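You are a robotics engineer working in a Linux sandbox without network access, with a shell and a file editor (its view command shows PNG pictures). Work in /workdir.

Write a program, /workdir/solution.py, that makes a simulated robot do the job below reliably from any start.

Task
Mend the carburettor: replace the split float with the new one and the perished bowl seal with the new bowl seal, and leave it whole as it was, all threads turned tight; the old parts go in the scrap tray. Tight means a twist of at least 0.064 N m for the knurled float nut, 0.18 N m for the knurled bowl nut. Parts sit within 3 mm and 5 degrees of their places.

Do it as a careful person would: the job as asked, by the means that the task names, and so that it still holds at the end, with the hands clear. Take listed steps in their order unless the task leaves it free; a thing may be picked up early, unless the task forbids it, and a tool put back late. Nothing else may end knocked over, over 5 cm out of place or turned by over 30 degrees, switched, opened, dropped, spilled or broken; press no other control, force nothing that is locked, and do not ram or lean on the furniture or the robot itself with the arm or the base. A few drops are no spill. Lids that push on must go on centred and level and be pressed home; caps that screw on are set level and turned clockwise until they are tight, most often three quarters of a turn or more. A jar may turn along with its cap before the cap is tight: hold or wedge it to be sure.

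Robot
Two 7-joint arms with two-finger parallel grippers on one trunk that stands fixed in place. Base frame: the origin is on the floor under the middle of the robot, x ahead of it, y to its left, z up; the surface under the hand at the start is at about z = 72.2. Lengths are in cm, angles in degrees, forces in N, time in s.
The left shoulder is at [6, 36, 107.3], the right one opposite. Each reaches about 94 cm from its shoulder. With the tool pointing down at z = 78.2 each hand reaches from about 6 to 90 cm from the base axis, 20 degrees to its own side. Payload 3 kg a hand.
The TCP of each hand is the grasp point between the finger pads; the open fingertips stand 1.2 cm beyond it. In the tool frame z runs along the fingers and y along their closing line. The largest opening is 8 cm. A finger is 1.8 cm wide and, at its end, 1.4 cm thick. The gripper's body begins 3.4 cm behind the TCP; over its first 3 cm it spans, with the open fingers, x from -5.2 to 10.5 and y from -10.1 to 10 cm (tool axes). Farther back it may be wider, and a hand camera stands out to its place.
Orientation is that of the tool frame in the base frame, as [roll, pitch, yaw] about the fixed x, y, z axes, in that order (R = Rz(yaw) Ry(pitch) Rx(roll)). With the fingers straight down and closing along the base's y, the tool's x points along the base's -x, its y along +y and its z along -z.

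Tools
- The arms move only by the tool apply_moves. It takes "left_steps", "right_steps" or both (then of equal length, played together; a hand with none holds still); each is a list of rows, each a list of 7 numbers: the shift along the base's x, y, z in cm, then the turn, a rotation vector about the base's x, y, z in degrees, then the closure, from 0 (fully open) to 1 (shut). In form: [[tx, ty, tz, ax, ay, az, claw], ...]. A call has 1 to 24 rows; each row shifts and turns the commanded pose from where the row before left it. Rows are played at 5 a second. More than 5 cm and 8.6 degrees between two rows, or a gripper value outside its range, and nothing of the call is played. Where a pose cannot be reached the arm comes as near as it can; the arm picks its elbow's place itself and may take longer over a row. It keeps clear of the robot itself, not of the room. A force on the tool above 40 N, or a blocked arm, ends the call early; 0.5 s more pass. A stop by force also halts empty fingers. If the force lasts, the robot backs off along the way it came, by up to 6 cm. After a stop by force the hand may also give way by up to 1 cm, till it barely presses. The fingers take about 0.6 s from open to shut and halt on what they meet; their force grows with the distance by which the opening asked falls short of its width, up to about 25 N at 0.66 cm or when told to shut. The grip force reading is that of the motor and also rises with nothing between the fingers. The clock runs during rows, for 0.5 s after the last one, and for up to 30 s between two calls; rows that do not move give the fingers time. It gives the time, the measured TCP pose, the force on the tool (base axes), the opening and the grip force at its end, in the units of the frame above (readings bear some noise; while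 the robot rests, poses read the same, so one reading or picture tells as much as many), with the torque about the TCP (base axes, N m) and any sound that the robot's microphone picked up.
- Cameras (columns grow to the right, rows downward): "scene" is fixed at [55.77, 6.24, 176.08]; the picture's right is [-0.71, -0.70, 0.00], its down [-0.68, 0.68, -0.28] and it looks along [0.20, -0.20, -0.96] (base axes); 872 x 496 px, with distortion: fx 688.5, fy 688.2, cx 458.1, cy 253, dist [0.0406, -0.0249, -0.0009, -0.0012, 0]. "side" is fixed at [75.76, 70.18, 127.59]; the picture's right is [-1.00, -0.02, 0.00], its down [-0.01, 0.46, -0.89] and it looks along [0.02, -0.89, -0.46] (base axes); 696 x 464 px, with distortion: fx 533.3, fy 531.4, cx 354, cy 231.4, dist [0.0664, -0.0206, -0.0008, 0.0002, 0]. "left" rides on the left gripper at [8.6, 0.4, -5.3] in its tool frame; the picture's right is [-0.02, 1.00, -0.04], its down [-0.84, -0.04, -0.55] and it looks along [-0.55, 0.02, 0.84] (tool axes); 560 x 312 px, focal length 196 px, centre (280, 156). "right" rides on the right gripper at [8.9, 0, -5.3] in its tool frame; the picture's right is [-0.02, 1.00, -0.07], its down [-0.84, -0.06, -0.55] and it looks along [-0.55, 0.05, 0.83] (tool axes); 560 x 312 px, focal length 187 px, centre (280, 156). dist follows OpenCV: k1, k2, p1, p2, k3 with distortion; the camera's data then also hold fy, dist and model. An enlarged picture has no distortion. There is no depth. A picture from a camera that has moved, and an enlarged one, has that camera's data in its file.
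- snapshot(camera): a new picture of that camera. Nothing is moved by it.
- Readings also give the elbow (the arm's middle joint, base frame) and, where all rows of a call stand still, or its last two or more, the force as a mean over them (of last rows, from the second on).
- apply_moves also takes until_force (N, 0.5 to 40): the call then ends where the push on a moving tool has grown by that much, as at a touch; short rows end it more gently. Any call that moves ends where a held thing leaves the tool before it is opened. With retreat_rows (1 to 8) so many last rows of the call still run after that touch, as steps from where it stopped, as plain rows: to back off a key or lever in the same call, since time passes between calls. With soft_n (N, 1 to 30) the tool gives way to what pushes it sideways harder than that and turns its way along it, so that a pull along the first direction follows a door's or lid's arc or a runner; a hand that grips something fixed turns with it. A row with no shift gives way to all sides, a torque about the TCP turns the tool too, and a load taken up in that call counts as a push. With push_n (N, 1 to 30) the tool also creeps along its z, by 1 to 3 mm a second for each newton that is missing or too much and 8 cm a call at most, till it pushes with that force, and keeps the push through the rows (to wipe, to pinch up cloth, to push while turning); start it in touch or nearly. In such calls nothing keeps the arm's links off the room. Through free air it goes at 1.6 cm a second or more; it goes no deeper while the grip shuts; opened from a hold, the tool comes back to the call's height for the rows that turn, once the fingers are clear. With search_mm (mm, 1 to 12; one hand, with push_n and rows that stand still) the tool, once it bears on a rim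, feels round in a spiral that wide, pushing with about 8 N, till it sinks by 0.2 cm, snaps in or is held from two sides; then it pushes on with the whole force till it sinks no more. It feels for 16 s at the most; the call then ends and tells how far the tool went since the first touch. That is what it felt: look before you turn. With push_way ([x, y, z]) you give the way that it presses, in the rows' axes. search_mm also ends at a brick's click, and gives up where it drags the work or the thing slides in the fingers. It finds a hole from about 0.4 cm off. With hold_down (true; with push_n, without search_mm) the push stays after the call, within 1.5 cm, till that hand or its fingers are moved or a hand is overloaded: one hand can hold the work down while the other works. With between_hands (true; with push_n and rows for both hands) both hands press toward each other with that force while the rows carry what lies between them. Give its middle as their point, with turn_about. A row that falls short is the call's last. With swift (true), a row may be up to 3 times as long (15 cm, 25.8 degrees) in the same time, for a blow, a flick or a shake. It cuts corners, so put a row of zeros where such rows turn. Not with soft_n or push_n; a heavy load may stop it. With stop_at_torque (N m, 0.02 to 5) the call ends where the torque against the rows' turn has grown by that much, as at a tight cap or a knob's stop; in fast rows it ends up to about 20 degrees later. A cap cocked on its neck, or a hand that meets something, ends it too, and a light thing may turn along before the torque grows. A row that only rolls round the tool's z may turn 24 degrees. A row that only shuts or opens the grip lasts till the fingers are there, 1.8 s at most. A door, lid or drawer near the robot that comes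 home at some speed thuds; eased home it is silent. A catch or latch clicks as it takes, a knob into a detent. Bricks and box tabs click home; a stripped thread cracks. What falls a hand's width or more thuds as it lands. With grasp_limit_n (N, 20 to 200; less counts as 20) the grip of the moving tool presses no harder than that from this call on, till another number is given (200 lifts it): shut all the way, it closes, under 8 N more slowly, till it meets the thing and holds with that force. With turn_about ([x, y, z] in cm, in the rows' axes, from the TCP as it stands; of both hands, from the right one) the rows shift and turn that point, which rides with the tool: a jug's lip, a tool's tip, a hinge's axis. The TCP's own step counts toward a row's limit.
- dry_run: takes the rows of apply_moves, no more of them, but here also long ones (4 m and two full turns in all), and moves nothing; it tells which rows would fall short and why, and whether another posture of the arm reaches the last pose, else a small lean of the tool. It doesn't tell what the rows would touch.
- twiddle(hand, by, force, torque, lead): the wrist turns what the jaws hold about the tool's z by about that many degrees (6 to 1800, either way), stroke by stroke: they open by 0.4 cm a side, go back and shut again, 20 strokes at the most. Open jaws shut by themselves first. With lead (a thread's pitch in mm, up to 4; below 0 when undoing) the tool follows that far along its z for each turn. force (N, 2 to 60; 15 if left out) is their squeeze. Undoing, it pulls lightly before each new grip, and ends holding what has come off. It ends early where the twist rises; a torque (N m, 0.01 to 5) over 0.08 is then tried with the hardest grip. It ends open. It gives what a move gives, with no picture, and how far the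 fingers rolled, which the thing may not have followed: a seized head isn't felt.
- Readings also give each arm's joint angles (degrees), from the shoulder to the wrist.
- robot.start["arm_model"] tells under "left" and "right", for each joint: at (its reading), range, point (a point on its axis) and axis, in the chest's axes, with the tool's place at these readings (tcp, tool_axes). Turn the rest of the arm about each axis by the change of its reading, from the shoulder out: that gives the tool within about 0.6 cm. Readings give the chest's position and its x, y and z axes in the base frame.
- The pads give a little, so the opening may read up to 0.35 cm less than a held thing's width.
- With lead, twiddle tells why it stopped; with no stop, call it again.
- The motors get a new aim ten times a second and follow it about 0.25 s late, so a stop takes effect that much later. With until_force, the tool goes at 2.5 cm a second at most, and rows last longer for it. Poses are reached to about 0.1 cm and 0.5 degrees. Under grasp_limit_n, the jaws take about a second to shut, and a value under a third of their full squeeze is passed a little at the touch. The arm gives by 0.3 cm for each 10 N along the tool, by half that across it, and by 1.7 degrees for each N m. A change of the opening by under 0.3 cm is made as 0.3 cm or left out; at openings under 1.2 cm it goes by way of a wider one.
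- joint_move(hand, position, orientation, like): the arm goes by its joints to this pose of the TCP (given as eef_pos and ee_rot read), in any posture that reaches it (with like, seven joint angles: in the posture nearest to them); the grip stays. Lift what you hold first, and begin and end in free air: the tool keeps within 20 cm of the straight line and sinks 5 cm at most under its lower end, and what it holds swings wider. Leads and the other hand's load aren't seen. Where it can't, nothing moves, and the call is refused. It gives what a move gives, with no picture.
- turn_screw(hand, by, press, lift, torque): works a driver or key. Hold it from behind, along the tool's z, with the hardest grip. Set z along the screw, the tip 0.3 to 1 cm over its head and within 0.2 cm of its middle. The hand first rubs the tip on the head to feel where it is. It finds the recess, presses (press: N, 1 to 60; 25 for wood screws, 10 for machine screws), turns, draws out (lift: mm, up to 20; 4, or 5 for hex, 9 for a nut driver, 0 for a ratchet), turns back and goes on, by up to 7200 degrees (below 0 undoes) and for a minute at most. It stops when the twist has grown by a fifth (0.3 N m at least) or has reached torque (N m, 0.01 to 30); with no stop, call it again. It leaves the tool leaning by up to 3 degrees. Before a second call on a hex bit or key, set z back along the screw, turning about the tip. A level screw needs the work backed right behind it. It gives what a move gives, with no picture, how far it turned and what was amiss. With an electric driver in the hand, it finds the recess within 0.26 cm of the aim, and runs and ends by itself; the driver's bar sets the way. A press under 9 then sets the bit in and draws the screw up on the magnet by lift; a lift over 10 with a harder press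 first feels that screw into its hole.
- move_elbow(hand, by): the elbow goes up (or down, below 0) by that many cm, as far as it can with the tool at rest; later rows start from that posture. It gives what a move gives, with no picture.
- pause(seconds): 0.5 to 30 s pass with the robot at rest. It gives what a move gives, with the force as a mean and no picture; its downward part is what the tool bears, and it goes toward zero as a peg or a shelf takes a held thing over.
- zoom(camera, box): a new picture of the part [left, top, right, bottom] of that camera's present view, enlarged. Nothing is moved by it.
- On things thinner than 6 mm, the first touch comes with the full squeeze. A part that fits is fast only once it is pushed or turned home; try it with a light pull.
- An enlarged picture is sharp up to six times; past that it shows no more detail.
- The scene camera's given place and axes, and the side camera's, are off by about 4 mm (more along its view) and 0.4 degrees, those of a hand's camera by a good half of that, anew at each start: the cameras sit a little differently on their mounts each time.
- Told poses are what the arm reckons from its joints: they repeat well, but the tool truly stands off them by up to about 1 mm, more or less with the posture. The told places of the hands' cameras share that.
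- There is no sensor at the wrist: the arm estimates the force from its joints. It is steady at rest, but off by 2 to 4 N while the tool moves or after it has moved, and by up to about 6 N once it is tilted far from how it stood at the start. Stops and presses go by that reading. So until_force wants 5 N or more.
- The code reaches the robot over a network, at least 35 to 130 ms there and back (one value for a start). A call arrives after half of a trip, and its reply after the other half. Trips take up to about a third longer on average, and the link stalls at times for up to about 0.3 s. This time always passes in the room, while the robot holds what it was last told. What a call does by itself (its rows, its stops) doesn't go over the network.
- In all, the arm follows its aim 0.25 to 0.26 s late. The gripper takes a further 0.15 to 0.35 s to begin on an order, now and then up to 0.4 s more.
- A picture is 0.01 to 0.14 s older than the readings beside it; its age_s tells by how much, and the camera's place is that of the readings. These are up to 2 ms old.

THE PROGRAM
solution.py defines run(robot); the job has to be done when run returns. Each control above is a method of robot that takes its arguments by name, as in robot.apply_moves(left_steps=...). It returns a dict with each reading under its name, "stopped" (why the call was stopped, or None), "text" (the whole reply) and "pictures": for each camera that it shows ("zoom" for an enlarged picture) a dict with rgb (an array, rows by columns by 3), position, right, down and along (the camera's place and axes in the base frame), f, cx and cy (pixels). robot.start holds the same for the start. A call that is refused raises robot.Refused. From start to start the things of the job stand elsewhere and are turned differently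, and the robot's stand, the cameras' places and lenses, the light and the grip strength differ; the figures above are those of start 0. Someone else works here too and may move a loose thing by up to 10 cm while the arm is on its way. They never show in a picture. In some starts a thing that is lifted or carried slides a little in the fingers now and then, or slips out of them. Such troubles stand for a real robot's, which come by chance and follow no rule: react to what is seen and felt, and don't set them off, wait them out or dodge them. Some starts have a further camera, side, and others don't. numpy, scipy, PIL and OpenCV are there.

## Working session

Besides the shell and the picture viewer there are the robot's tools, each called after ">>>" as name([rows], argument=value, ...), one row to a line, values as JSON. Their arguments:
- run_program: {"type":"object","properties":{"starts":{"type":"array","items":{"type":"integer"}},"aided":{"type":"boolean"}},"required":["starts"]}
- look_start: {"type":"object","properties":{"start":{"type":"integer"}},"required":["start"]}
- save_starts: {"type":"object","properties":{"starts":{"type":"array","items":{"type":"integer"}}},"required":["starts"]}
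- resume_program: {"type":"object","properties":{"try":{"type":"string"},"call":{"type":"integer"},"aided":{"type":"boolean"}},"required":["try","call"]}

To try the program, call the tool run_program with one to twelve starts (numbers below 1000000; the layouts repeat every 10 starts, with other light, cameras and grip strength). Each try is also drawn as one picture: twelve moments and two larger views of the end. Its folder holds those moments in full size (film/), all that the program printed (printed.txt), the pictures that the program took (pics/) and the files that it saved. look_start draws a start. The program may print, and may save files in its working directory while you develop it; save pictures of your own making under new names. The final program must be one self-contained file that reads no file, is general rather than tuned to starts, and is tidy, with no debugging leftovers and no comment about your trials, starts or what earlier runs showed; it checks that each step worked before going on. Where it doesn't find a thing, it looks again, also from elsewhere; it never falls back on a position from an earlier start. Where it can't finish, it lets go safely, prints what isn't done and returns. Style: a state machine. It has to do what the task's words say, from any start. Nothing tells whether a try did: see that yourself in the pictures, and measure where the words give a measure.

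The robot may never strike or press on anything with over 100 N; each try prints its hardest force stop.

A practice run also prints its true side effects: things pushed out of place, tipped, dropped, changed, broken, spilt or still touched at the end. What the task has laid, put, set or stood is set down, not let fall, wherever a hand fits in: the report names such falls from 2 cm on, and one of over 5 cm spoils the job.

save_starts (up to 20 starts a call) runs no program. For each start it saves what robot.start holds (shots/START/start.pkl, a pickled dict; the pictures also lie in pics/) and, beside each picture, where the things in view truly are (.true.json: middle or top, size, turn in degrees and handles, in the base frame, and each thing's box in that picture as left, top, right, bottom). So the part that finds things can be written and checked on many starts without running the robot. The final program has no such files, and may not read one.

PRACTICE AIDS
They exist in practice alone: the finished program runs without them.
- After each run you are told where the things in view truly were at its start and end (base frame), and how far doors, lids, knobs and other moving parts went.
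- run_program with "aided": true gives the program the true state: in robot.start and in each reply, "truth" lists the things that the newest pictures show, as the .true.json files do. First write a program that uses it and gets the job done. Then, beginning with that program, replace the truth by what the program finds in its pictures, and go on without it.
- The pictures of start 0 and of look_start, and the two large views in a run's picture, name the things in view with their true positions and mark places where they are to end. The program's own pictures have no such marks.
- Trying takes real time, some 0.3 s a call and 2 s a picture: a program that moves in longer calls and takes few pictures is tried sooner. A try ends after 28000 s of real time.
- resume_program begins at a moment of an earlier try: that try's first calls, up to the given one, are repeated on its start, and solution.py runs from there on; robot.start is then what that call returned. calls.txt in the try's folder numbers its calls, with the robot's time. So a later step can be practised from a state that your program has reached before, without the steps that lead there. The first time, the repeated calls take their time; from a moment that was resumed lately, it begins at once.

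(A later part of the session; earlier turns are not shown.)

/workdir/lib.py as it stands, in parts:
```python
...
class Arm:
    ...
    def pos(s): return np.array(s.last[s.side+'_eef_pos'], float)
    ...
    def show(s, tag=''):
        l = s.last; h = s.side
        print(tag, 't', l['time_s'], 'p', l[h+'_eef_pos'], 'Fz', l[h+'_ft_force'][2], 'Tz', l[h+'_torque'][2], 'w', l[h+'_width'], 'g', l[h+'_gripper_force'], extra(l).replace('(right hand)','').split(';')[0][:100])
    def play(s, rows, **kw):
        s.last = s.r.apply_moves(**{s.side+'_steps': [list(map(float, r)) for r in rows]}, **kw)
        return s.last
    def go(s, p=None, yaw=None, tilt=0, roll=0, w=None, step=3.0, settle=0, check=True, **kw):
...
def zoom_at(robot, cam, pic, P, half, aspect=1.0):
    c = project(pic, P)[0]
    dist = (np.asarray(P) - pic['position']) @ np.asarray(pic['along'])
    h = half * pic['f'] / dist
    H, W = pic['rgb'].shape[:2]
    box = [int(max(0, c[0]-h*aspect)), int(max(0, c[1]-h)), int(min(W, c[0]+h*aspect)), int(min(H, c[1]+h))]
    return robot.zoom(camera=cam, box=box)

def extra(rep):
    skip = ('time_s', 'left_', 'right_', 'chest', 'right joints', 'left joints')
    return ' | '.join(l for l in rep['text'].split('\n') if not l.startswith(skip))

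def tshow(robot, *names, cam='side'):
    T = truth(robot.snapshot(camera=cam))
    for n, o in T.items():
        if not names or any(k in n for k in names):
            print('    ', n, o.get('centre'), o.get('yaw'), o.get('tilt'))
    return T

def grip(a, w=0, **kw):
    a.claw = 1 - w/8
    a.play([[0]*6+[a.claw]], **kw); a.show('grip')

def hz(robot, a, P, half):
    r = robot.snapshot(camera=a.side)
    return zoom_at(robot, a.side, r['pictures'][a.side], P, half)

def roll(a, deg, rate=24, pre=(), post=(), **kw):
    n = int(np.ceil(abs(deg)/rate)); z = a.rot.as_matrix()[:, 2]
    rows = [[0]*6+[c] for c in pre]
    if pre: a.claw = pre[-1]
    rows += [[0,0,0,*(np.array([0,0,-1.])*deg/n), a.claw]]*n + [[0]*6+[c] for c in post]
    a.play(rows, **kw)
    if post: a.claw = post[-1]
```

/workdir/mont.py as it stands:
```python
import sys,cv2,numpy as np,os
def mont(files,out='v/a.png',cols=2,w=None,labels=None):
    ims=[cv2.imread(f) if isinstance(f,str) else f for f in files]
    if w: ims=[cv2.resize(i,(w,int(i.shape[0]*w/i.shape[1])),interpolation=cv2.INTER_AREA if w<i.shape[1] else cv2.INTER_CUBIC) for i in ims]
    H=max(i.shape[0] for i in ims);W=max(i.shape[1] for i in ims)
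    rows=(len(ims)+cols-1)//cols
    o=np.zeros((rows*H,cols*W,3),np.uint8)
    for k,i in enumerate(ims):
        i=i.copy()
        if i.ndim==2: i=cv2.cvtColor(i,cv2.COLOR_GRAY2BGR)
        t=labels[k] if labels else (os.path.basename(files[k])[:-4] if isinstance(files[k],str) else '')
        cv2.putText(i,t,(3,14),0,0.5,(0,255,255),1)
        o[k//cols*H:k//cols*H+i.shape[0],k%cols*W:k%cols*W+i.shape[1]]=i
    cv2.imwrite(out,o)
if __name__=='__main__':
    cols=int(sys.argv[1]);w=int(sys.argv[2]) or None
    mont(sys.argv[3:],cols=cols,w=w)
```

View /workdir/v/a.png

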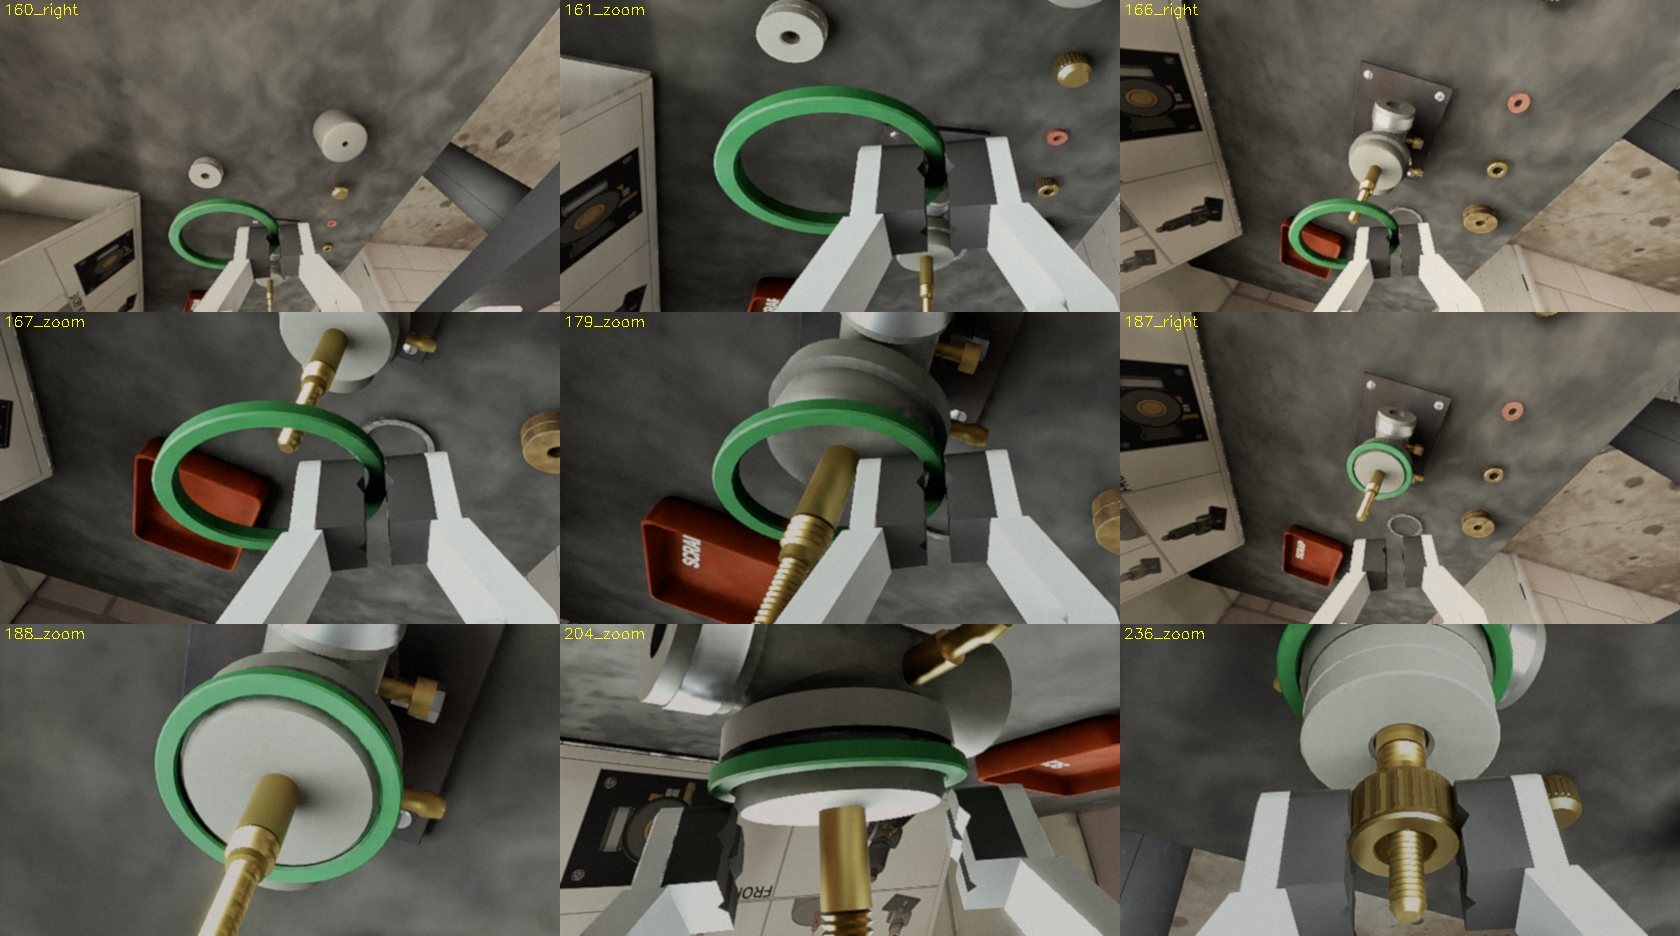

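```bash
cd /workdir && sed -n 232,250p runs/021_start0/calls.txt | cut -c1-200; cat > e16.py <<'EOF'
def run(robot):
    r = robot.snapshot(camera='side'); P = r['pictures']
    a = Arm(robot, 'right')
    c = np.array([71.17, -14.64, 0]); tz = 72.2
    T = tshow(robot, cam='scene')
    grip(a, 4); a.go(c+[0,0,90]); a.go(c+[0,0,90], 0)
    s = np.array(T['float bowl']['centre']); s[2] = 0
    a.go(s+[0,0,90], 0, w=7); a.go(s+[0,0,80]); a.go(s+[0,0,75.8], step=0.5, until_force=8); grip(a, 0); a.go(s+[0,0,90])
    a.go(c+[0,0,90]); a.go(c+[0,0,88.5]); a.show(); tshow(robot, 'float bowl', 'new bowl', cam='right')
    a.go(c+[0,0,81.8], step=0.3, until_force=6); a.show(); tshow(robot, 'float bowl', 'new bowl', cam='right')
    hz(robot, a, c+[0,0,81], 4)
    for f in (12, 20, 28):
        a.play([[0]*6+[a.claw]]*6, push_n=f); a.show(); tshow(robot, 'float bowl', 'new bowl', cam='right')
    hz(robot, a, c+[0,0,81], 4)
    zoom_at(robot, 'side', P['side'], c+[0,0,80], 4)
    grip(a, 7); tshow(robot, 'float bowl', 'new bowl', cam='right'); a.go(c+[0,0,88], check=False)
    zoom_at(robot, 'side', P['side'], c+[0,0,80], 4)
    s = np.array([60, -17.9, 0])
    for n, o in T.items():
        if 'washer' in n: s[:2] = o['centre'][:2]
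    a.go(s+[0,0,88], 0, w=3.5); a.go(s+[0,0,75]); a.go(s+[0,0,73], step=0.2, until_force=5); a.show(); a.go(s+[0,0,73.5]); grip(a, 0); a.go(s+[0,0,88])
    a.go(c+[0,0,88]); a.go(c+[0,0,86]); a.show(); tshow(robot, 'washer', cam='right'); hz(robot, a, c+[0,0,84.5], 2.5)
    a.go(c+[0,0,83.5], step=0.15, until_force=5); a.show(); tshow(robot, 'washer', cam='right'); hz(robot, a, c+[0,0,83], 2.5)
    grip(a, 3); a.go(c+[0,0,88]); tshow(robot, 'washer', cam='right')
    s = np.array(T['knurled bowl nut']['centre']); s[2] = 0
    a.go(s+[0,0,88], 0, w=4); a.go(s+[0,0,76]); a.go(s+[0,0,73.55]); grip(a, 0); a.go(s+[0,0,88])
    a.go(c+[0,0,88], 200); a.go(c+[0,0,86]); a.show(); tshow(robot, 'bowl nut', cam='right')
    a.go(c+[0,0,84], step=0.15, until_force=5); a.show(); tshow(robot, 'bowl nut', cam='right')
    hz(robot, a, c+[0,0,84], 3)
    roll(a, 288, push_n=5); a.show('roll'); tshow(robot, 'bowl nut', cam='right')
    a.go(a.pos+[0,0,0.5], step=0.1, until_force=6); a.show('pull'); tshow(robot, 'bowl nut', cam='right')
EOF
cat lib.py e16.py > solution.py
```

```text
232 657.5 s apply_moves
233 659.5 s apply_moves
234 661.6 s apply_moves
235 661.6 s snapshot
236 662.6 s apply_moves
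237 665.3 s apply_moves
238 732.6 s twiddle
239 732.7 s snapshot
240 790.9 s twiddle
241 791.0 s snapshot
242 802.5 s twiddle
243 802.5 s snapshot
244 814.1 s twiddle
245 814.1 s snapshot
246 829.5 s twiddle
247 829.5 s snapshot
248 860.6 s twiddle
249 860.6 s snapshot
250 899.7 s twiddle
```

>>> resume_program(try="021_start0", call=240, aided=true)

```text
start 0: the program crashed; ended at 847 s after 54 calls; force stops 0; side effects: none; picture: runs/022_start0/film.png
truly, at the start (base frame, cm): new bowl seal middle [72.4, -37.3, 72.4], turned -91.0 degrees; new float middle [78.5, -31.0, 73.0], turned -96.0 degrees; float bowl middle [71.2, -14.6, 80.7], turned -105.0 degrees; knurled bowl nut middle [71.2, -14.6, 83.9], turned 50.0 degrees; perished bowl seal middle [71.2, -14.6, 78.6], turned -105.0 degrees; carb scrap top [88.2, 11.3, 72.6], turned -113.0 degrees
truly, at the end (base frame, cm): new bowl seal middle [71.3, -14.6, 78.6], turned -90.0 degrees; new float middle [71.2, -14.6, 80.1], turned -73.0 degrees; float bowl middle [71.2, -14.6, 80.7], turned -103.0 degrees; fibre washer middle [71.2, -14.6, 82.9], turned -107.0 degrees; knurled float nut middle [71.2, -14.6, 81.5], turned -57.0 degrees; knurled bowl nut middle [60.7, -34.3, 73.0], turned -136.0 degrees; split float middle [60.2, -3.0, 73.0], turned -105.0 degrees; perished bowl seal middle [70.0, -0.2, 72.4], turned -100.0 degrees; carb scrap top [88.2, 11.3, 72.6], turned -113.0 degrees
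, -36.11, 75.84] Fz 0.9 Tz 0.08 w 4.99 g 25.1 
 t 809.1 p [71.13, -14.67, 88.47] Fz 0.4 Tz 0.02 w 4.99 g 25.1 
     new bowl seal [71.2, -14.6, 78.7] -91.0 2
     float bowl [71.1, -14.7, 86.8] -104.0 1
 t 814.3 p [71.25, -14.62, 82.48] Fz 0.3 Tz -0.02 w 4.98 g 24.5 stopped in row 23 : the force on the tool changed by as much as was asked
     new bowl seal [71.2, -14.6, 78.6] -91.0 2
     float bowl [71.2, -14.6, 80.8] -104.0 1
 t 816.2 p [71.21, -14.68, 82.41] Fz 11.0 Tz 0.0 w 4.98 g 25.3 
     new bowl seal [71.2, -14.6, 78.6] -91.0 0
     float bowl [71.1, -14.6, 80.7] -104.0 0
 t 818.0 p [71.3, -14.65, 82.27] Fz 19.3 Tz 0.03 w 4.98 g 24.4 
     new bowl seal [71.3, -14.6, 78.6] -90.0 0
     float bowl [71.2, -14.6, 80.7] -103.0 0
 t 819.8 p [71.33, -14.65, 82.26] Fz 28.1 Tz 0.04 w 4.98 g 25.0 
     new bowl seal [71.3, -14.6, 78.6] -90.0 0
     float bowl [71.2, -14.6, 80.7] -103.0 0
grip t 822.1 p [71.32, -14.66, 82.25] Fz -0.2 Tz 0.04 w 6.98 g 0.0 
     new bowl seal [71.3, -14.6, 78.6] -90.0 0
     float bowl [71.2, -14.6, 80.7] -103.0 0
 t 829.0 p [59.98, -17.91, 73.4] Fz 0.8 Tz 0.06 w 3.47 g 0.1 stopped in row 10 : the force on the tool changed by as much as was asked
grip t 830.9 p [60.04, -17.94, 73.53] Fz -0.2 Tz -0.14 w 1.54 g 25.0 
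 t 834.7 p [71.07, -14.6, 85.93] Fz 1.0 Tz 0.06 w 1.54 g 24.6 
     fibre washer [71.0, -14.6, 84.8] -106.0 1
 t 838.7 p [71.28, -14.64, 83.96] Fz 1.9 Tz 0.14 w 1.52 g 25.5 stopped in row 16 : the force on the tool changed by as much as was asked
     fibre washer [71.2, -14.6, 82.8] -107.0 0
grip t 840.0 p [71.29, -14.64, 83.96] Fz 1.7 Tz 0.13 w 3.02 g 0.0 
     fibre washer [71.2, -14.6, 82.9] -107.0 0
grip t 846.0 p [60.07, -25.98, 73.48] Fz 0.6 Tz 0.0 w 2.27 g 25.0 
SHORT t 847.4 p [60.08, -25.96, 85.32] Fz 0.0 Tz -0.03 w 0.0 g 18.9 stopped in row 5 : the held thing left the tool
Traceback (most recent call last):
  File "solution.py", line 126, in run
    a.go(s+[0,0,88], 0, w=4); a.go(s+[0,0,76]); a.go(s+[0,0,73.55]); grip(a, 0); a.go(s+[0,0,88])
                                                                                 ~~~~^^^^^^^^^^^^
  File "solution.py", line 59, in go
    s.show('SHORT'); raise RuntimeError('short')
                     ^^^^^^^^^^^^^^^^^^^^^^^^^^^
RuntimeError: short
```

```bash
cd /workdir && ls runs/022_start0/pics | grep png | tr '\n' ' '; tail -12 runs/022_start0/calls.txt; ls runs/022_start0/film; python3 mont.py 3 560 runs/022_start0/pics/*zoom.png
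```

```text
278_side.png 280_scene.png 291_right.png 293_right.png 294_right.png 295_zoom.png 297_right.png 299_right.png 301_right.png 302_right.png 303_zoom.png 304_zoom.png 306_right.png 308_zoom.png 318_right.png 319_right.png 320_zoom.png 322_right.png 323_right.png 324_zoom.png 327_right.png 283 838.7 s apply_moves
284 838.7 s snapshot
285 838.8 s snapshot
286 838.8 s zoom
287 840.0 s apply_moves
288 840.9 s apply_moves
289 841.0 s snapshot
290 842.7 s apply_moves
291 844.1 s apply_moves
292 844.8 s apply_moves
293 846.0 s apply_moves
294 847.4 s apply_moves
00_626s.png
01_660s.png
02_660s.png
03_733s.png
04_733s.png
05_791s.png
06_791s.png
07_792s.png
08_792s.png
09_834s.png
10_834s.png
11_847s.png
```

View /workdir/v/a.png

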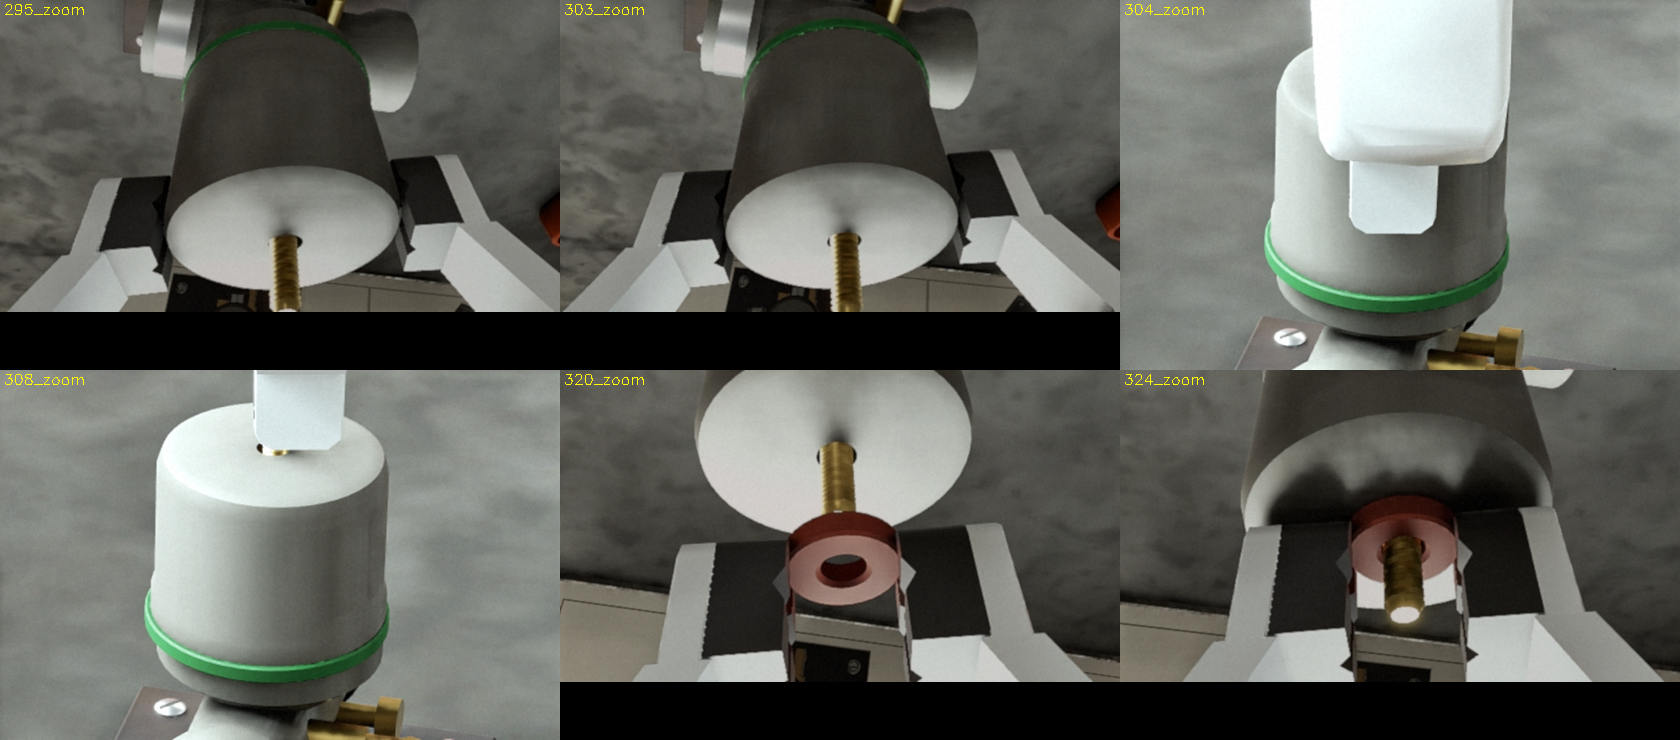

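View /workdir/runs/022_start0/film.png

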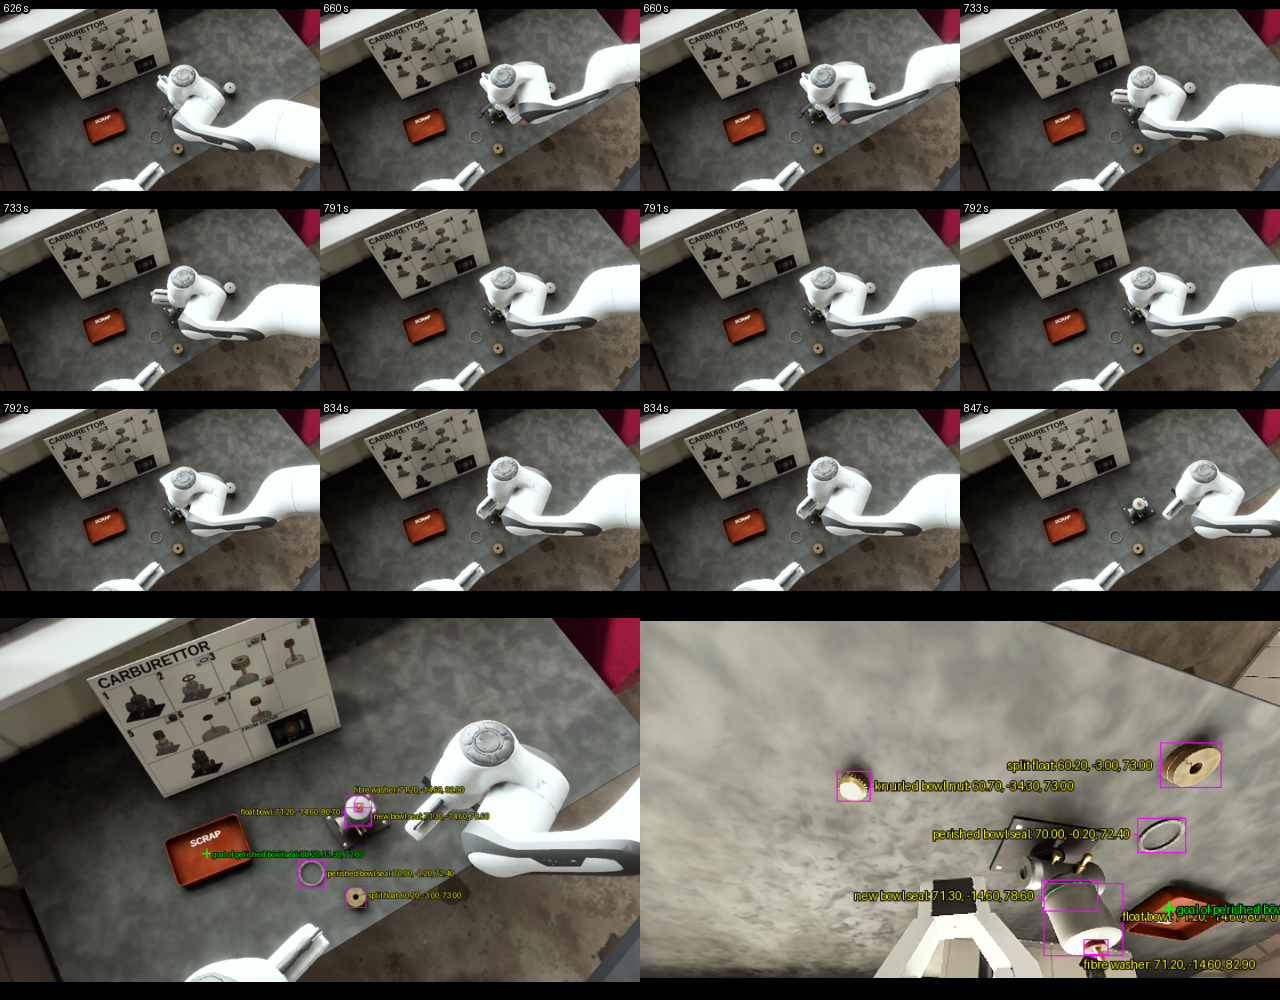

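```bash
cd /workdir && cat > e17.py <<'EOF'
def run(robot):
    r = robot.snapshot(camera='side'); P = r['pictures']
    a = Arm(robot, 'right')
    c = np.array([71.17, -14.64, 0]); tz = 72.2
    T = tshow(robot, cam='right')
    s = np.array(T['knurled bowl nut']['centre']); s[2] = 0
    a.go(s+[0,0,86], 0, w=4); a.go(s+[0,0,76]); a.go(s+[0,0,73.55]); grip(a, 0); a.go(s+[0,0,88])
    a.go(c+[0,0,88], 200); a.go(c+[0,0,86]); a.show(); tshow(robot, 'bowl nut', cam='right')
    a.go(c+[0,0,84], step=0.15, until_force=5); a.show(); tshow(robot, 'bowl nut', cam='right')
    hz(robot, a, c+[0,0,84], 3)
    roll(a, 288, push_n=5); a.show('roll'); tshow(robot, 'bowl nut', cam='right')
    a.go(a.pos+[0,0,0.5], step=0.1, until_force=6); a.show('pull'); tshow(robot, 'bowl nut', cam='right')
    grip(a, 3.2)
    z = a.pos[2]
    for k in range(9):
        a.go(c+[0,0,z]); roll(a, -288); 
        grip(a, 0); t0 = a.last['right_torque'][2]
        roll(a, 288, stop_at_torque=0.25); a.show('stroke'); print(round(a.yaw), t0, a.last['right_torque'][2]); tshow(robot, 'bowl nut', cam='right')
        st = a.last['stopped']
        a.last = robot.pause(seconds=0.5); a.show('pause')
        grip(a, 3.2)
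        z -= 0.08
        if st: break
EOF
cat lib.py e17.py > solution.py
```

```text
(no output)
```

>>> resume_program(try="022_start0", call=294, aided=true)

```text
start 0: the program ran to its end; ended at 933 s after 63 calls; force stops 0; side effects: the hand isn't clear of carb washer; picture: runs/023_start0/film.png
truly, at the start (base frame, cm): new bowl seal middle [72.4, -37.3, 72.4], turned -91.0 degrees; new float middle [78.5, -31.0, 73.0], turned -96.0 degrees; float bowl middle [71.2, -14.6, 80.7], turned -105.0 degrees; knurled bowl nut middle [71.2, -14.6, 83.9], turned 50.0 degrees; perished bowl seal middle [71.2, -14.6, 78.6], turned -105.0 degrees; carb scrap top [88.2, 11.3, 72.6], turned -113.0 degrees
truly, at the end (base frame, cm): new bowl seal middle [71.3, -14.6, 78.6], turned -90.0 degrees; new float middle [71.2, -14.6, 80.1], turned -73.0 degrees; float bowl middle [71.2, -14.6, 80.7], turned -103.0 degrees; fibre washer middle [71.2, -14.6, 82.9], turned -107.0 degrees; knurled bowl nut middle [58.4, -34.4, 73.0], turned -136.0 degrees; split float middle [60.2, -3.0, 73.0], turned -105.0 degrees; perished bowl seal middle [70.0, -0.2, 72.4], turned -100.0 degrees; carb scrap top [88.2, 11.3, 72.6], turned -113.0 degrees; leaflet middle [104.8, -11.9, 85.1], turned -111.0 degrees; scrap tray middle [88.2, 11.3, 73.3], turned -113.0 degrees
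w 8 : the force on the tool changed by as much as was asked
     knurled bowl nut [58.4, -34.4, 73.0] -136.0 0
roll t 868.7 p [71.21, -14.68, 85.2] Fz 5.7 Tz 0.05 w 0.0 g 19.8 
     knurled bowl nut [58.4, -34.4, 73.0] -136.0 0
pull t 870.3 p [71.18, -14.63, 85.55] Fz 0.4 Tz -0.02 w 0.0 g 19.4 
     knurled bowl nut [58.4, -34.4, 73.0] -136.0 0
grip t 871.5 p [71.19, -14.66, 85.55] Fz 0.3 Tz -0.01 w 3.2 g 0.0 
grip t 876.5 p [71.14, -14.66, 85.55] Fz 0.4 Tz 0.02 w 0.0 g 19.4 
stroke t 879.6 p [71.19, -14.75, 85.52] Fz -0.8 Tz 0.08 w 0.0 g 20.4 
-88 0.02 0.08
     knurled bowl nut [58.4, -34.4, 73.0] -136.0 0
pause t 880.7 p [71.18, -14.7, 85.53] Fz -0.1 Tz 0.05 w 0.0 g 19.4 
grip t 882.0 p [71.18, -14.7, 85.53] Fz -0.1 Tz 0.06 w 3.2 g 0.0 
grip t 886.9 p [71.2, -14.59, 85.49] Fz 0.6 Tz 0.07 w 0.0 g 19.5 
stroke t 890.2 p [71.22, -14.61, 85.54] Fz -0.5 Tz -0.04 w 0.0 g 19.6 
-88 0.07 -0.04
     knurled bowl nut [58.4, -34.4, 73.0] -136.0 0
pause t 891.3 p [71.19, -14.58, 85.51] Fz 0.3 Tz -0.05 w 0.0 g 19.8 
grip t 892.5 p [71.19, -14.58, 85.51] Fz 0.4 Tz -0.05 w 3.2 g 0.0 
grip t 897.3 p [71.14, -14.68, 85.35] Fz 0.0 Tz -0.05 w 0.0 g 19.6 
stroke t 901.6 p [71.16, -14.69, 85.3] Fz 0.4 Tz -0.07 w 0.0 g 19.6 
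-88 -0.05 -0.07
     knurled bowl nut [58.4, -34.4, 73.0] -136.0 0
pause t 902.7 p [71.14, -14.68, 85.31] Fz 0.0 Tz -0.05 w 0.0 g 19.6 
grip t 903.8 p [71.14, -14.68, 85.31] Fz -0.1 Tz -0.05 w 3.2 g 0.0 
grip t 908.7 p [71.18, -14.6, 85.3] Fz -0.1 Tz 0.07 w 0.0 g 19.4 
stroke t 911.6 p [71.21, -14.64, 85.32] Fz 0.9 Tz -0.13 w 0.0 g 19.3 
-89 0.07 -0.13
     knurled bowl nut [58.4, -34.4, 73.0] -136.0 0
pause t 912.7 p [71.2, -14.61, 85.33] Fz 0.2 Tz -0.15 w 0.0 g 19.9 
grip t 913.9 p [71.2, -14.61, 85.33] Fz 0.1 Tz -0.17 w 3.2 g 0.1 
grip t 918.9 p [71.19, -14.65, 85.24] Fz -0.1 Tz 0.0 w 0.0 g 20.3 
stroke t 922.4 p [71.17, -14.61, 85.28] Fz 0.7 Tz -0.04 w 0.0 g 19.3 
-88 0.0 -0.04
     knurled bowl nut [58.4, -34.4, 73.0] -136.0 0
pause t 923.5 p [71.17, -14.62, 85.28] Fz 0.7 Tz -0.05 w 0.0 g 19.2 
grip t 924.6 p [71.17, -14.62, 85.28] Fz 0.8 Tz -0.04 w 3.2 g 0.0 
grip t 929.5 p [71.14, -14.69, 85.11] Fz 1.2 Tz -0.05 w 0.51 g 25.5 
stroke t 930.4 p [71.14, -14.68, 85.11] Fz 0.9 Tz 0.02 w 0.51 g 25.2 stopped in row 2 : the torque grew by the amount asked
187 -0.05 0.02
     knurled bowl nut [58.4, -34.4, 73.0] -136.0 0
pause t 931.5 p [71.14, -14.68, 85.11] Fz 0.6 Tz 0.01 w 0.51 g 24.8 
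grip t 932.6 p [71.14, -14.68, 85.11] Fz 0.6 Tz -0.01 w 3.22 g 0.1
```

```bash
cd /workdir && head -20 runs/023_start0/printed.txt; sed -n 292,310p runs/023_start0/calls.txt; ls runs/023_start0/film runs/023_start0/pics | grep png | tr '\n' ' '
```

```text
     new bowl seal [71.3, -14.6, 78.6] -90.0 0
     new float [71.2, -14.6, 80.1] -73.0 0
     float bowl [71.2, -14.6, 80.7] -103.0 0
     fibre washer [71.2, -14.6, 82.9] -107.0 0
     knurled bowl nut [60.1, -26.0, 87.5] -136.0 0
     split float [60.2, -3.0, 73.0] -105.0 0
     perished bowl seal [70.0, -0.2, 72.4] -100.0 0
     carb scrap None -113.0 None
grip t 853.2 p [60.08, -26.03, 73.46] Fz 1.2 Tz 0.19 w 0.0 g 19.6 
 t 862.2 p [71.09, -14.64, 86.04] Fz 1.9 Tz 0.07 w 0.0 g 20.1 
     knurled bowl nut [58.4, -34.4, 73.0] -136.0 0
 t 864.5 p [71.18, -14.68, 85.2] Fz 0.9 Tz 0.16 w 0.0 g 20.1 stopped in row 8 : the force on the tool changed by as much as was asked
     knurled bowl nut [58.4, -34.4, 73.0] -136.0 0
roll t 868.7 p [71.21, -14.68, 85.2] Fz 5.7 Tz 0.05 w 0.0 g 19.8 
     knurled bowl nut [58.4, -34.4, 73.0] -136.0 0
pull t 870.3 p [71.18, -14.63, 85.55] Fz 0.4 Tz -0.02 w 0.0 g 19.4 
     knurled bowl nut [58.4, -34.4, 73.0] -136.0 0
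grip t 871.5 p [71.19, -14.66, 85.55] Fz 0.3 Tz -0.01 w 3.2 g 0.0 
grip t 876.5 p [71.14, -14.66, 85.55] Fz 0.4 Tz 0.02 w 0.0 g 19.4 
stroke t 879.6 p [71.19, -14.75, 85.52] Fz -0.8 Tz 0.08 w 0.0 g 20.4 
292 844.8 s apply_moves
293 846.0 s apply_moves
294 847.5 s apply_moves
295 847.6 s snapshot
296 848.6 s pause
297 848.7 s snapshot
298 850.0 s apply_moves
299 851.3 s apply_moves
300 852.1 s apply_moves
301 853.2 s apply_moves
302 854.8 s apply_moves
303 860.2 s apply_moves
304 861.5 s apply_moves
305 862.2 s apply_moves
306 862.3 s snapshot
307 864.5 s apply_moves
308 864.6 s snapshot
309 864.6 s snapshot
310 864.7 s zoom
00_733s.png 01_733s.png 02_791s.png 03_791s.png 04_834s.png 05_834s.png 06_880s.png 07_880s.png 08_928s.png 09_928s.png 10_933s.png 11_933s.png 335_side.png 337_right.png 346_right.png 348_right.png 349_right.png 350_zoom.png 352_right.png 354_right.png 361_right.png 368_right.png 375_right.png 382_right.png 389_right.png 397_right.png 
```

```bash
cd /workdir && cat > e17.py <<'EOF'
def run(robot):
    r = robot.snapshot(camera='side'); P = r['pictures']
    a = Arm(robot, 'right'); a.show()
    c = np.array([71.17, -14.64, 0]); tz = 72.2
    T = tshow(robot, 'bowl nut', cam='right')
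    if a.width < 1:
        s = np.array(T['knurled bowl nut']['centre']); s[2] = 0
        a.go(s+[0,0,86], 0, w=4); a.go(s+[0,0,76]); a.go(s+[0,0,73.55]); grip(a, 0); a.go(s+[0,0,88])
    a.go(c+[0,0,88], 200); a.go(c+[0,0,86]); a.show(); tshow(robot, 'bowl nut', cam='right')
    a.go(c+[0,0,84], step=0.15, until_force=5); a.show(); tshow(robot, 'bowl nut', cam='right')
    hz(robot, a, c+[0,0,84], 3)
    roll(a, 288, push_n=5); a.show('roll'); tshow(robot, 'bowl nut', cam='right')
    a.go(a.pos+[0,0,0.5], step=0.1, until_force=6); a.show('pull'); tshow(robot, 'bowl nut', cam='right')
    grip(a, 3.2)
    z = a.pos[2]
    for k in range(9):
        a.go(c+[0,0,z]); roll(a, -288); 
        grip(a, 0); t0 = a.last['right_torque'][2]
        roll(a, 288, stop_at_torque=0.25); a.show('stroke'); print(round(a.yaw), t0, a.last['right_torque'][2]); tshow(robot, 'bowl nut', cam='right')
        st = a.last['stopped']
        a.last = robot.pause(seconds=0.5); a.show('pause')
        grip(a, 3.2)
        z -= 0.08
        if st: break
EOF
cat lib.py e17.py > solution.py
```

```text
(no output)
```

>>> resume_program(try="022_start0", call=294, aided=true)

```text
start 0: the program ran to its end; ended at 875 s after 23 calls; force stops 0; side effects: the hand isn't clear of carb nut; picture: runs/024_start0/film.png
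truly, at the start (base frame, cm): new bowl seal middle [72.4, -37.3, 72.4], turned -91.0 degrees; new float middle [78.5, -31.0, 73.0], turned -96.0 degrees; float bowl middle [71.2, -14.6, 80.7], turned -105.0 degrees; knurled bowl nut middle [71.2, -14.6, 83.9], turned 50.0 degrees; perished bowl seal middle [71.2, -14.6, 78.6], turned -105.0 degrees; carb scrap top [88.2, 11.3, 72.6], turned -113.0 degrees
truly, at the end (base frame, cm): new bowl seal middle [71.3, -14.6, 78.6], turned -90.0 degrees; float bowl middle [71.2, -14.6, 80.7], turned -103.0 degrees; fibre washer middle [71.2, -14.6, 82.9], turned -107.0 degrees; knurled bowl nut middle [71.2, -14.6, 84.4], turned 31.0 degrees; split float middle [60.2, -3.0, 73.0], turned -105.0 degrees; perished bowl seal middle [70.0, -0.2, 72.4], turned -100.0 degrees; carb scrap top [88.2, 11.3, 72.6], turned -113.0 degrees; leaflet middle [104.8, -11.9, 85.1], turned -111.0 degrees; scrap tray middle [88.2, 11.3, 73.3], turned -113.0 degrees
 t 848.6 p [60.11, -25.98, 87.95] Fz 0.1 Tz -0.13 w 2.27 g 25.1 
     knurled bowl nut [60.1, -26.0, 87.5] -136.0 0
 t 856.0 p [71.18, -14.59, 86.06] Fz 0.8 Tz -0.01 w 2.27 g 24.8 
     knurled bowl nut [71.2, -14.6, 85.6] 65.0 0
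 t 858.2 p [71.17, -14.68, 85.02] Fz 0.8 Tz 0.15 w 2.27 g 24.1 stopped in row 8 : the force on the tool changed by as much as was asked
     knurled bowl nut [71.2, -14.6, 84.5] 65.0 0
roll t 862.4 p [71.17, -14.68, 84.96] Fz 3.3 Tz 0.12 w 2.27 g 24.8 
     knurled bowl nut [71.2, -14.6, 84.4] 136.0 0
pull t 864.2 p [71.17, -14.68, 84.96] Fz 1.1 Tz 0.1 w 2.27 g 24.6 stopped in row 5 : the force on the tool changed by as much as was asked
     knurled bowl nut [71.2, -14.6, 84.4] 136.0 0
grip t 865.2 p [71.17, -14.67, 84.96] Fz 1.4 Tz 0.11 w 3.18 g 0.1 
grip t 870.0 p [71.17, -14.68, 84.95] Fz 0.1 Tz -0.13 w 2.3 g 25.2 
stroke t 872.3 p [71.19, -14.66, 84.92] Fz 0.8 Tz 0.12 w 2.3 g 24.8 stopped in row 5 : the torque grew by the amount asked
94 -0.13 0.12
     knurled bowl nut [71.2, -14.6, 84.4] 31.0 0
pause t 873.4 p [71.19, -14.66, 84.92] Fz 0.7 Tz 0.1 w 2.3 g 25.4 
grip t 874.8 p [71.19, -14.66, 84.92] Fz 0.7 Tz 0.09 w 3.22 g 0.1
```

```bash
cd /workdir && cat runs/024_start0/printed.txt
```

```text
 t 848.6 p [60.11, -25.98, 87.95] Fz 0.1 Tz -0.13 w 2.27 g 25.1 
     knurled bowl nut [60.1, -26.0, 87.5] -136.0 0
 t 856.0 p [71.18, -14.59, 86.06] Fz 0.8 Tz -0.01 w 2.27 g 24.8 
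     knurled bowl nut [71.2, -14.6, 85.6] 65.0 0
 t 858.2 p [71.17, -14.68, 85.02] Fz 0.8 Tz 0.15 w 2.27 g 24.1 stopped in row 8 : the force on the tool changed by as much as was asked
     knurled bowl nut [71.2, -14.6, 84.5] 65.0 0
roll t 862.4 p [71.17, -14.68, 84.96] Fz 3.3 Tz 0.12 w 2.27 g 24.8 
     knurled bowl nut [71.2, -14.6, 84.4] 136.0 0
pull t 864.2 p [71.17, -14.68, 84.96] Fz 1.1 Tz 0.1 w 2.27 g 24.6 stopped in row 5 : the force on the tool changed by as much as was asked
     knurled bowl nut [71.2, -14.6, 84.4] 136.0 0
grip t 865.2 p [71.17, -14.67, 84.96] Fz 1.4 Tz 0.11 w 3.18 g 0.1 
grip t 870.0 p [71.17, -14.68, 84.95] Fz 0.1 Tz -0.13 w 2.3 g 25.2 
stroke t 872.3 p [71.19, -14.66, 84.92] Fz 0.8 Tz 0.12 w 2.3 g 24.8 stopped in row 5 : the torque grew by the amount asked
94 -0.13 0.12
     knurled bowl nut [71.2, -14.6, 84.4] 31.0 0
pause t 873.4 p [71.19, -14.66, 84.92] Fz 0.7 Tz 0.1 w 2.3 g 25.4 
grip t 874.8 p [71.19, -14.66, 84.92] Fz 0.7 Tz 0.09 w 3.22 g 0.1 
```

```bash
cd /workdir && tail -1 runs/024_start0/calls.txt; cat > e18.py <<'EOF'
def run(robot):
    a = Arm(robot, 'right'); a.show()
    c = np.array([71.17, -14.66, 0]); tz = 72.2
    z = a.pos[2]; op = 1-3.2/8
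    a.go(c+[0,0,z], 200)
    for k in range(5):
        roll(a, 288, pre=[1]); t1 = a.last['right_torque'][2]
        a.play([[0]*6+[op]]); a.claw = op; print(a.last['time_s'], 'held', t1, a.last['right_torque'][2])
        tshow(robot, 'bowl nut', cam='right')
        roll(a, -288); z -= 0.08
        a.go(c+[0,0,z], 200)
    a.go(c+[0,0,z], 100)
    for k in range(3):
        a.last = robot.twiddle(hand='right', by=1440, force=25, lead=1.0, torque=0.22); a.show('tw'); print(extra(a.last), a.yaw)
        tshow(robot, 'bowl nut', cam='right')
        if a.last['stopped']: break
    for d in (1, 2, 4, 8, 20, 48):
        a.go(c+[0,0,a.pos[2]], 100, w=3.2)
        grip(a, 0); t0 = a.last['right_torque'][2]
        roll(a, d, rate=max(2, d/4)); t1 = a.last['right_torque'][2]
        a.last = robot.pause(seconds=0.5); t2 = a.last['right_torque'][2]
        a.play([[0]*6+[op]]); a.claw = op; print(d, 'held', t0, t1, t2, a.last['right_torque'][2], extra(a.last))
        tshow(robot, 'bowl nut', cam='right')
    # own unscrewing
    z = a.pos[2]
    for k in range(12):
        a.go(c+[0,0,z]); roll(a, a.yaw+88); a.go(c+[0,0,z], -88)
        z0 = a.pos[2]
        a.play([[0]*6+[1]] + [[0,0,0.08/12,0,0,24,1]]*12 + [[0,0,0.3,0,0,0,1], [0]*6+[1]]); a.claw = 1
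        print(k, 'rise', round(a.pos[2]-z0, 2), a.force, a.last['time_s'], extra(a.last)); tshow(robot, 'bowl nut', cam='right')
        if a.pos[2]-z0 > 0.3: break
        grip(a, 3.2); z += 0.08
EOF
cat lib.py e18.py > solution.py
```

```text
317 874.8 s apply_moves
```

>>> resume_program(try="024_start0", call=317, aided=true)

```text
start 0: the program ran to its end; ended at 1145 s after 138 calls; force stops 0; side effects: the hand isn't clear of carb nut; picture: runs/025_start0/film.png
truly, at the start (base frame, cm): new bowl seal middle [72.4, -37.3, 72.4], turned -91.0 degrees; new float middle [78.5, -31.0, 73.0], turned -96.0 degrees; float bowl middle [71.2, -14.6, 80.7], turned -105.0 degrees; knurled bowl nut middle [71.2, -14.6, 83.9], turned 50.0 degrees; perished bowl seal middle [71.2, -14.6, 78.6], turned -105.0 degrees; carb scrap top [88.2, 11.3, 72.6], turned -113.0 degrees
truly, at the end (base frame, cm): new bowl seal middle [71.3, -14.6, 78.6], turned -90.0 degrees; float bowl middle [71.2, -14.6, 80.7], turned -102.0 degrees; fibre washer middle [71.2, -14.6, 82.9], turned -106.0 degrees; knurled bowl nut middle [71.2, -14.6, 84.4], turned 158.0 degrees; split float middle [60.2, -3.0, 73.0], turned -105.0 degrees; perished bowl seal middle [70.0, -0.2, 72.4], turned -100.0 degrees; carb scrap top [88.2, 11.3, 72.6], turned -113.0 degrees; leaflet middle [104.8, -11.9, 85.1], turned -111.0 degrees; scrap tray middle [88.2, 11.3, 73.3], turned -113.0 degrees
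.08 0.02 0.03 
     knurled bowl nut [71.2, -14.6, 83.8] 14.0 0
grip t 999.0 p [71.18, -14.64, 84.34] Fz 1.1 Tz 0.0 w 2.3 g 25.2 
4 held 0.0 0.13 0.03 0.05 
     knurled bowl nut [71.2, -14.6, 83.8] 14.0 0
grip t 1004.1 p [71.18, -14.67, 84.35] Fz 0.7 Tz -0.01 w 2.3 g 25.2 
8 held -0.01 -0.02 -0.03 -0.1 
     knurled bowl nut [71.2, -14.6, 83.8] 14.0 0
grip t 1010.2 p [71.2, -14.71, 84.35] Fz 1.8 Tz 0.01 w 2.3 g 25.0 
20 held 0.01 0.18 0.11 0.07 
     knurled bowl nut [71.2, -14.6, 83.8] 14.0 0
grip t 1016.4 p [71.18, -14.65, 84.33] Fz 0.8 Tz 0.0 w 2.3 g 25.2 
48 held 0.0 0.09 0.1 -0.08 
     knurled bowl nut [71.2, -14.6, 83.8] 14.0 0
0 rise 0.18 [-2.1 -1.2 -4.5] 1027.0 
     knurled bowl nut [71.2, -14.6, 83.8] 15.0 0
grip t 1029.3 p [71.2, -14.65, 84.48] Fz 0.2 Tz 0.03 w 3.2 g 0.1 
1 rise 0.22 [-3.4 -0.7 -5. ] 1037.9 
     knurled bowl nut [71.2, -14.6, 83.8] 16.0 0
grip t 1039.5 p [71.11, -14.69, 84.59] Fz -0.5 Tz 0.07 w 3.22 g 0.0 
2 rise 0.17 [-1.3  0.  -3.5] 1048.3 
     knurled bowl nut [71.2, -14.6, 83.8] 16.0 0
grip t 1050.2 p [71.14, -14.67, 84.61] Fz 0.6 Tz 0.01 w 3.22 g 0.1 
3 rise 0.17 [ 0.6  0.8 -8.2] 1058.8 
     knurled bowl nut [71.2, -14.6, 83.8] 25.0 0
grip t 1060.9 p [71.14, -14.69, 84.76] Fz -0.2 Tz -0.03 w 3.18 g 0.1 
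4 rise 0.08 [-1.   1.7 -6. ] 1069.5 
     knurled bowl nut [71.2, -14.6, 83.9] -54.0 0
grip t 1071.1 p [71.1, -14.69, 84.81] Fz 0.5 Tz -0.02 w 3.26 g 0.1 
5 rise 0.11 [-0.8 -0.5 -5.5] 1079.7 
     knurled bowl nut [71.2, -14.6, 84.0] -127.0 0
grip t 1081.8 p [71.17, -14.68, 84.89] Fz 0.7 Tz -0.1 w 3.18 g 0.0 
6 rise 0.04 [-0.6  1.1 -8.5] 1090.4 
     knurled bowl nut [71.2, -14.6, 84.0] 159.0 0
grip t 1092.4 p [71.17, -14.68, 84.9] Fz -0.4 Tz -0.15 w 3.18 g 0.0 
7 rise 0.11 [ 3.7 -1.1 -5.6] 1101.0 
     knurled bowl nut [71.2, -14.6, 84.1] 87.0 0
grip t 1103.0 p [71.22, -14.65, 84.97] Fz 0.8 Tz -0.05 w 3.2 g 0.1 
8 rise 0.08 [ 3.2 -1.9 -4.4] 1111.6 
     knurled bowl nut [71.2, -14.6, 84.2] 15.0 0
grip t 1113.2 p [71.26, -14.61, 84.92] Fz 0.3 Tz 0.05 w 3.2 g 0.1 
9 rise 0.06 [-0.1  0.1 -6.9] 1121.6 
     knurled bowl nut [71.2, -14.6, 84.3] -57.0 0
grip t 1123.6 p [71.17, -14.67, 85.05] Fz 0.6 Tz 0.05 w 3.18 g 0.1 
10 rise 0.06 [ 0.5 -0.4 -7.1] 1132.3 
     knurled bowl nut [71.2, -14.6, 84.4] -129.0 0
grip t 1134.7 p [71.17, -14.67, 85.23] Fz 0.7 Tz 0.0 w 3.2 g 0.0 
11 rise 0.1 [ 7.6  1.3 -7.5] 1143.3 
     knurled bowl nut [71.2, -14.6, 84.4] 158.0 0
grip t 1145.0 p [71.16, -14.64, 85.31] Fz 0.1 Tz 0.01 w 3.26 g 0.1
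```

```bash
cd /workdir && cat runs/025_start0/printed.txt | grep -v '^grip'
```

```text
 t 875.9 p [71.18, -14.65, 84.88] Fz 0.7 Tz 0.08 w 3.22 g 0.2 
885.7 held 0.04 0.0
     knurled bowl nut [71.2, -14.6, 84.3] 103.0 0
895.4 held 0.0 -0.01
     knurled bowl nut [71.2, -14.6, 84.2] 174.0 0
903.7 held 0.07 -0.02
     knurled bowl nut [71.2, -14.6, 84.2] -114.0 0
913.9 held 0.06 -0.01
     knurled bowl nut [71.2, -14.6, 84.1] -42.0 0
922.4 held 0.15 0.05
     knurled bowl nut [71.2, -14.6, 84.0] 30.0 0
tw t 986.0 p [71.2, -14.64, 84.36] Fz 0.6 Tz -0.01 w 3.58 g 0.0 fingers rolled: 754.0 | strokes: 7 | stopped: the twist at the wrist rose to the torque asked for
fingers rolled: 754.0 | strokes: 7 | stopped: the twist at the wrist rose to the torque asked for 54.40174531418786
     knurled bowl nut [71.2, -14.6, 83.8] 14.0 0
1 held -0.08 0.02 -0.08 -0.05 
     knurled bowl nut [71.2, -14.6, 83.8] 14.0 0
2 held -0.05 0.08 0.02 0.03 
     knurled bowl nut [71.2, -14.6, 83.8] 14.0 0
4 held 0.0 0.13 0.03 0.05 
     knurled bowl nut [71.2, -14.6, 83.8] 14.0 0
8 held -0.01 -0.02 -0.03 -0.1 
     knurled bowl nut [71.2, -14.6, 83.8] 14.0 0
20 held 0.01 0.18 0.11 0.07 
     knurled bowl nut [71.2, -14.6, 83.8] 14.0 0
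48 held 0.0 0.09 0.1 -0.08 
     knurled bowl nut [71.2, -14.6, 83.8] 14.0 0
0 rise 0.18 [-2.1 -1.2 -4.5] 1027.0 
     knurled bowl nut [71.2, -14.6, 83.8] 15.0 0
1 rise 0.22 [-3.4 -0.7 -5. ] 1037.9 
     knurled bowl nut [71.2, -14.6, 83.8] 16.0 0
2 rise 0.17 [-1.3  0.  -3.5] 1048.3 
     knurled bowl nut [71.2, -14.6, 83.8] 16.0 0
3 rise 0.17 [ 0.6  0.8 -8.2] 1058.8 
     knurled bowl nut [71.2, -14.6, 83.8] 25.0 0
4 rise 0.08 [-1.   1.7 -6. ] 1069.5 
     knurled bowl nut [71.2, -14.6, 83.9] -54.0 0
5 rise 0.11 [-0.8 -0.5 -5.5] 1079.7 
     knurled bowl nut [71.2, -14.6, 84.0] -127.0 0
6 rise 0.04 [-0.6  1.1 -8.5] 1090.4 
     knurled bowl nut [71.2, -14.6, 84.0] 159.0 0
7 rise 0.11 [ 3.7 -1.1 -5.6] 1101.0 
     knurled bowl nut [71.2, -14.6, 84.1] 87.0 0
8 rise 0.08 [ 3.2 -1.9 -4.4] 1111.6 
     knurled bowl nut [71.2, -14.6, 84.2] 15.0 0
9 rise 0.06 [-0.1  0.1 -6.9] 1121.6 
     knurled bowl nut [71.2, -14.6, 84.3] -57.0 0
10 rise 0.06 [ 0.5 -0.4 -7.1] 1132.3 
     knurled bowl nut [71.2, -14.6, 84.4] -129.0 0
11 rise 0.1 [ 7.6  1.3 -7.5] 1143.3 
     knurled bowl nut [71.2, -14.6, 84.4] 158.0 0
```

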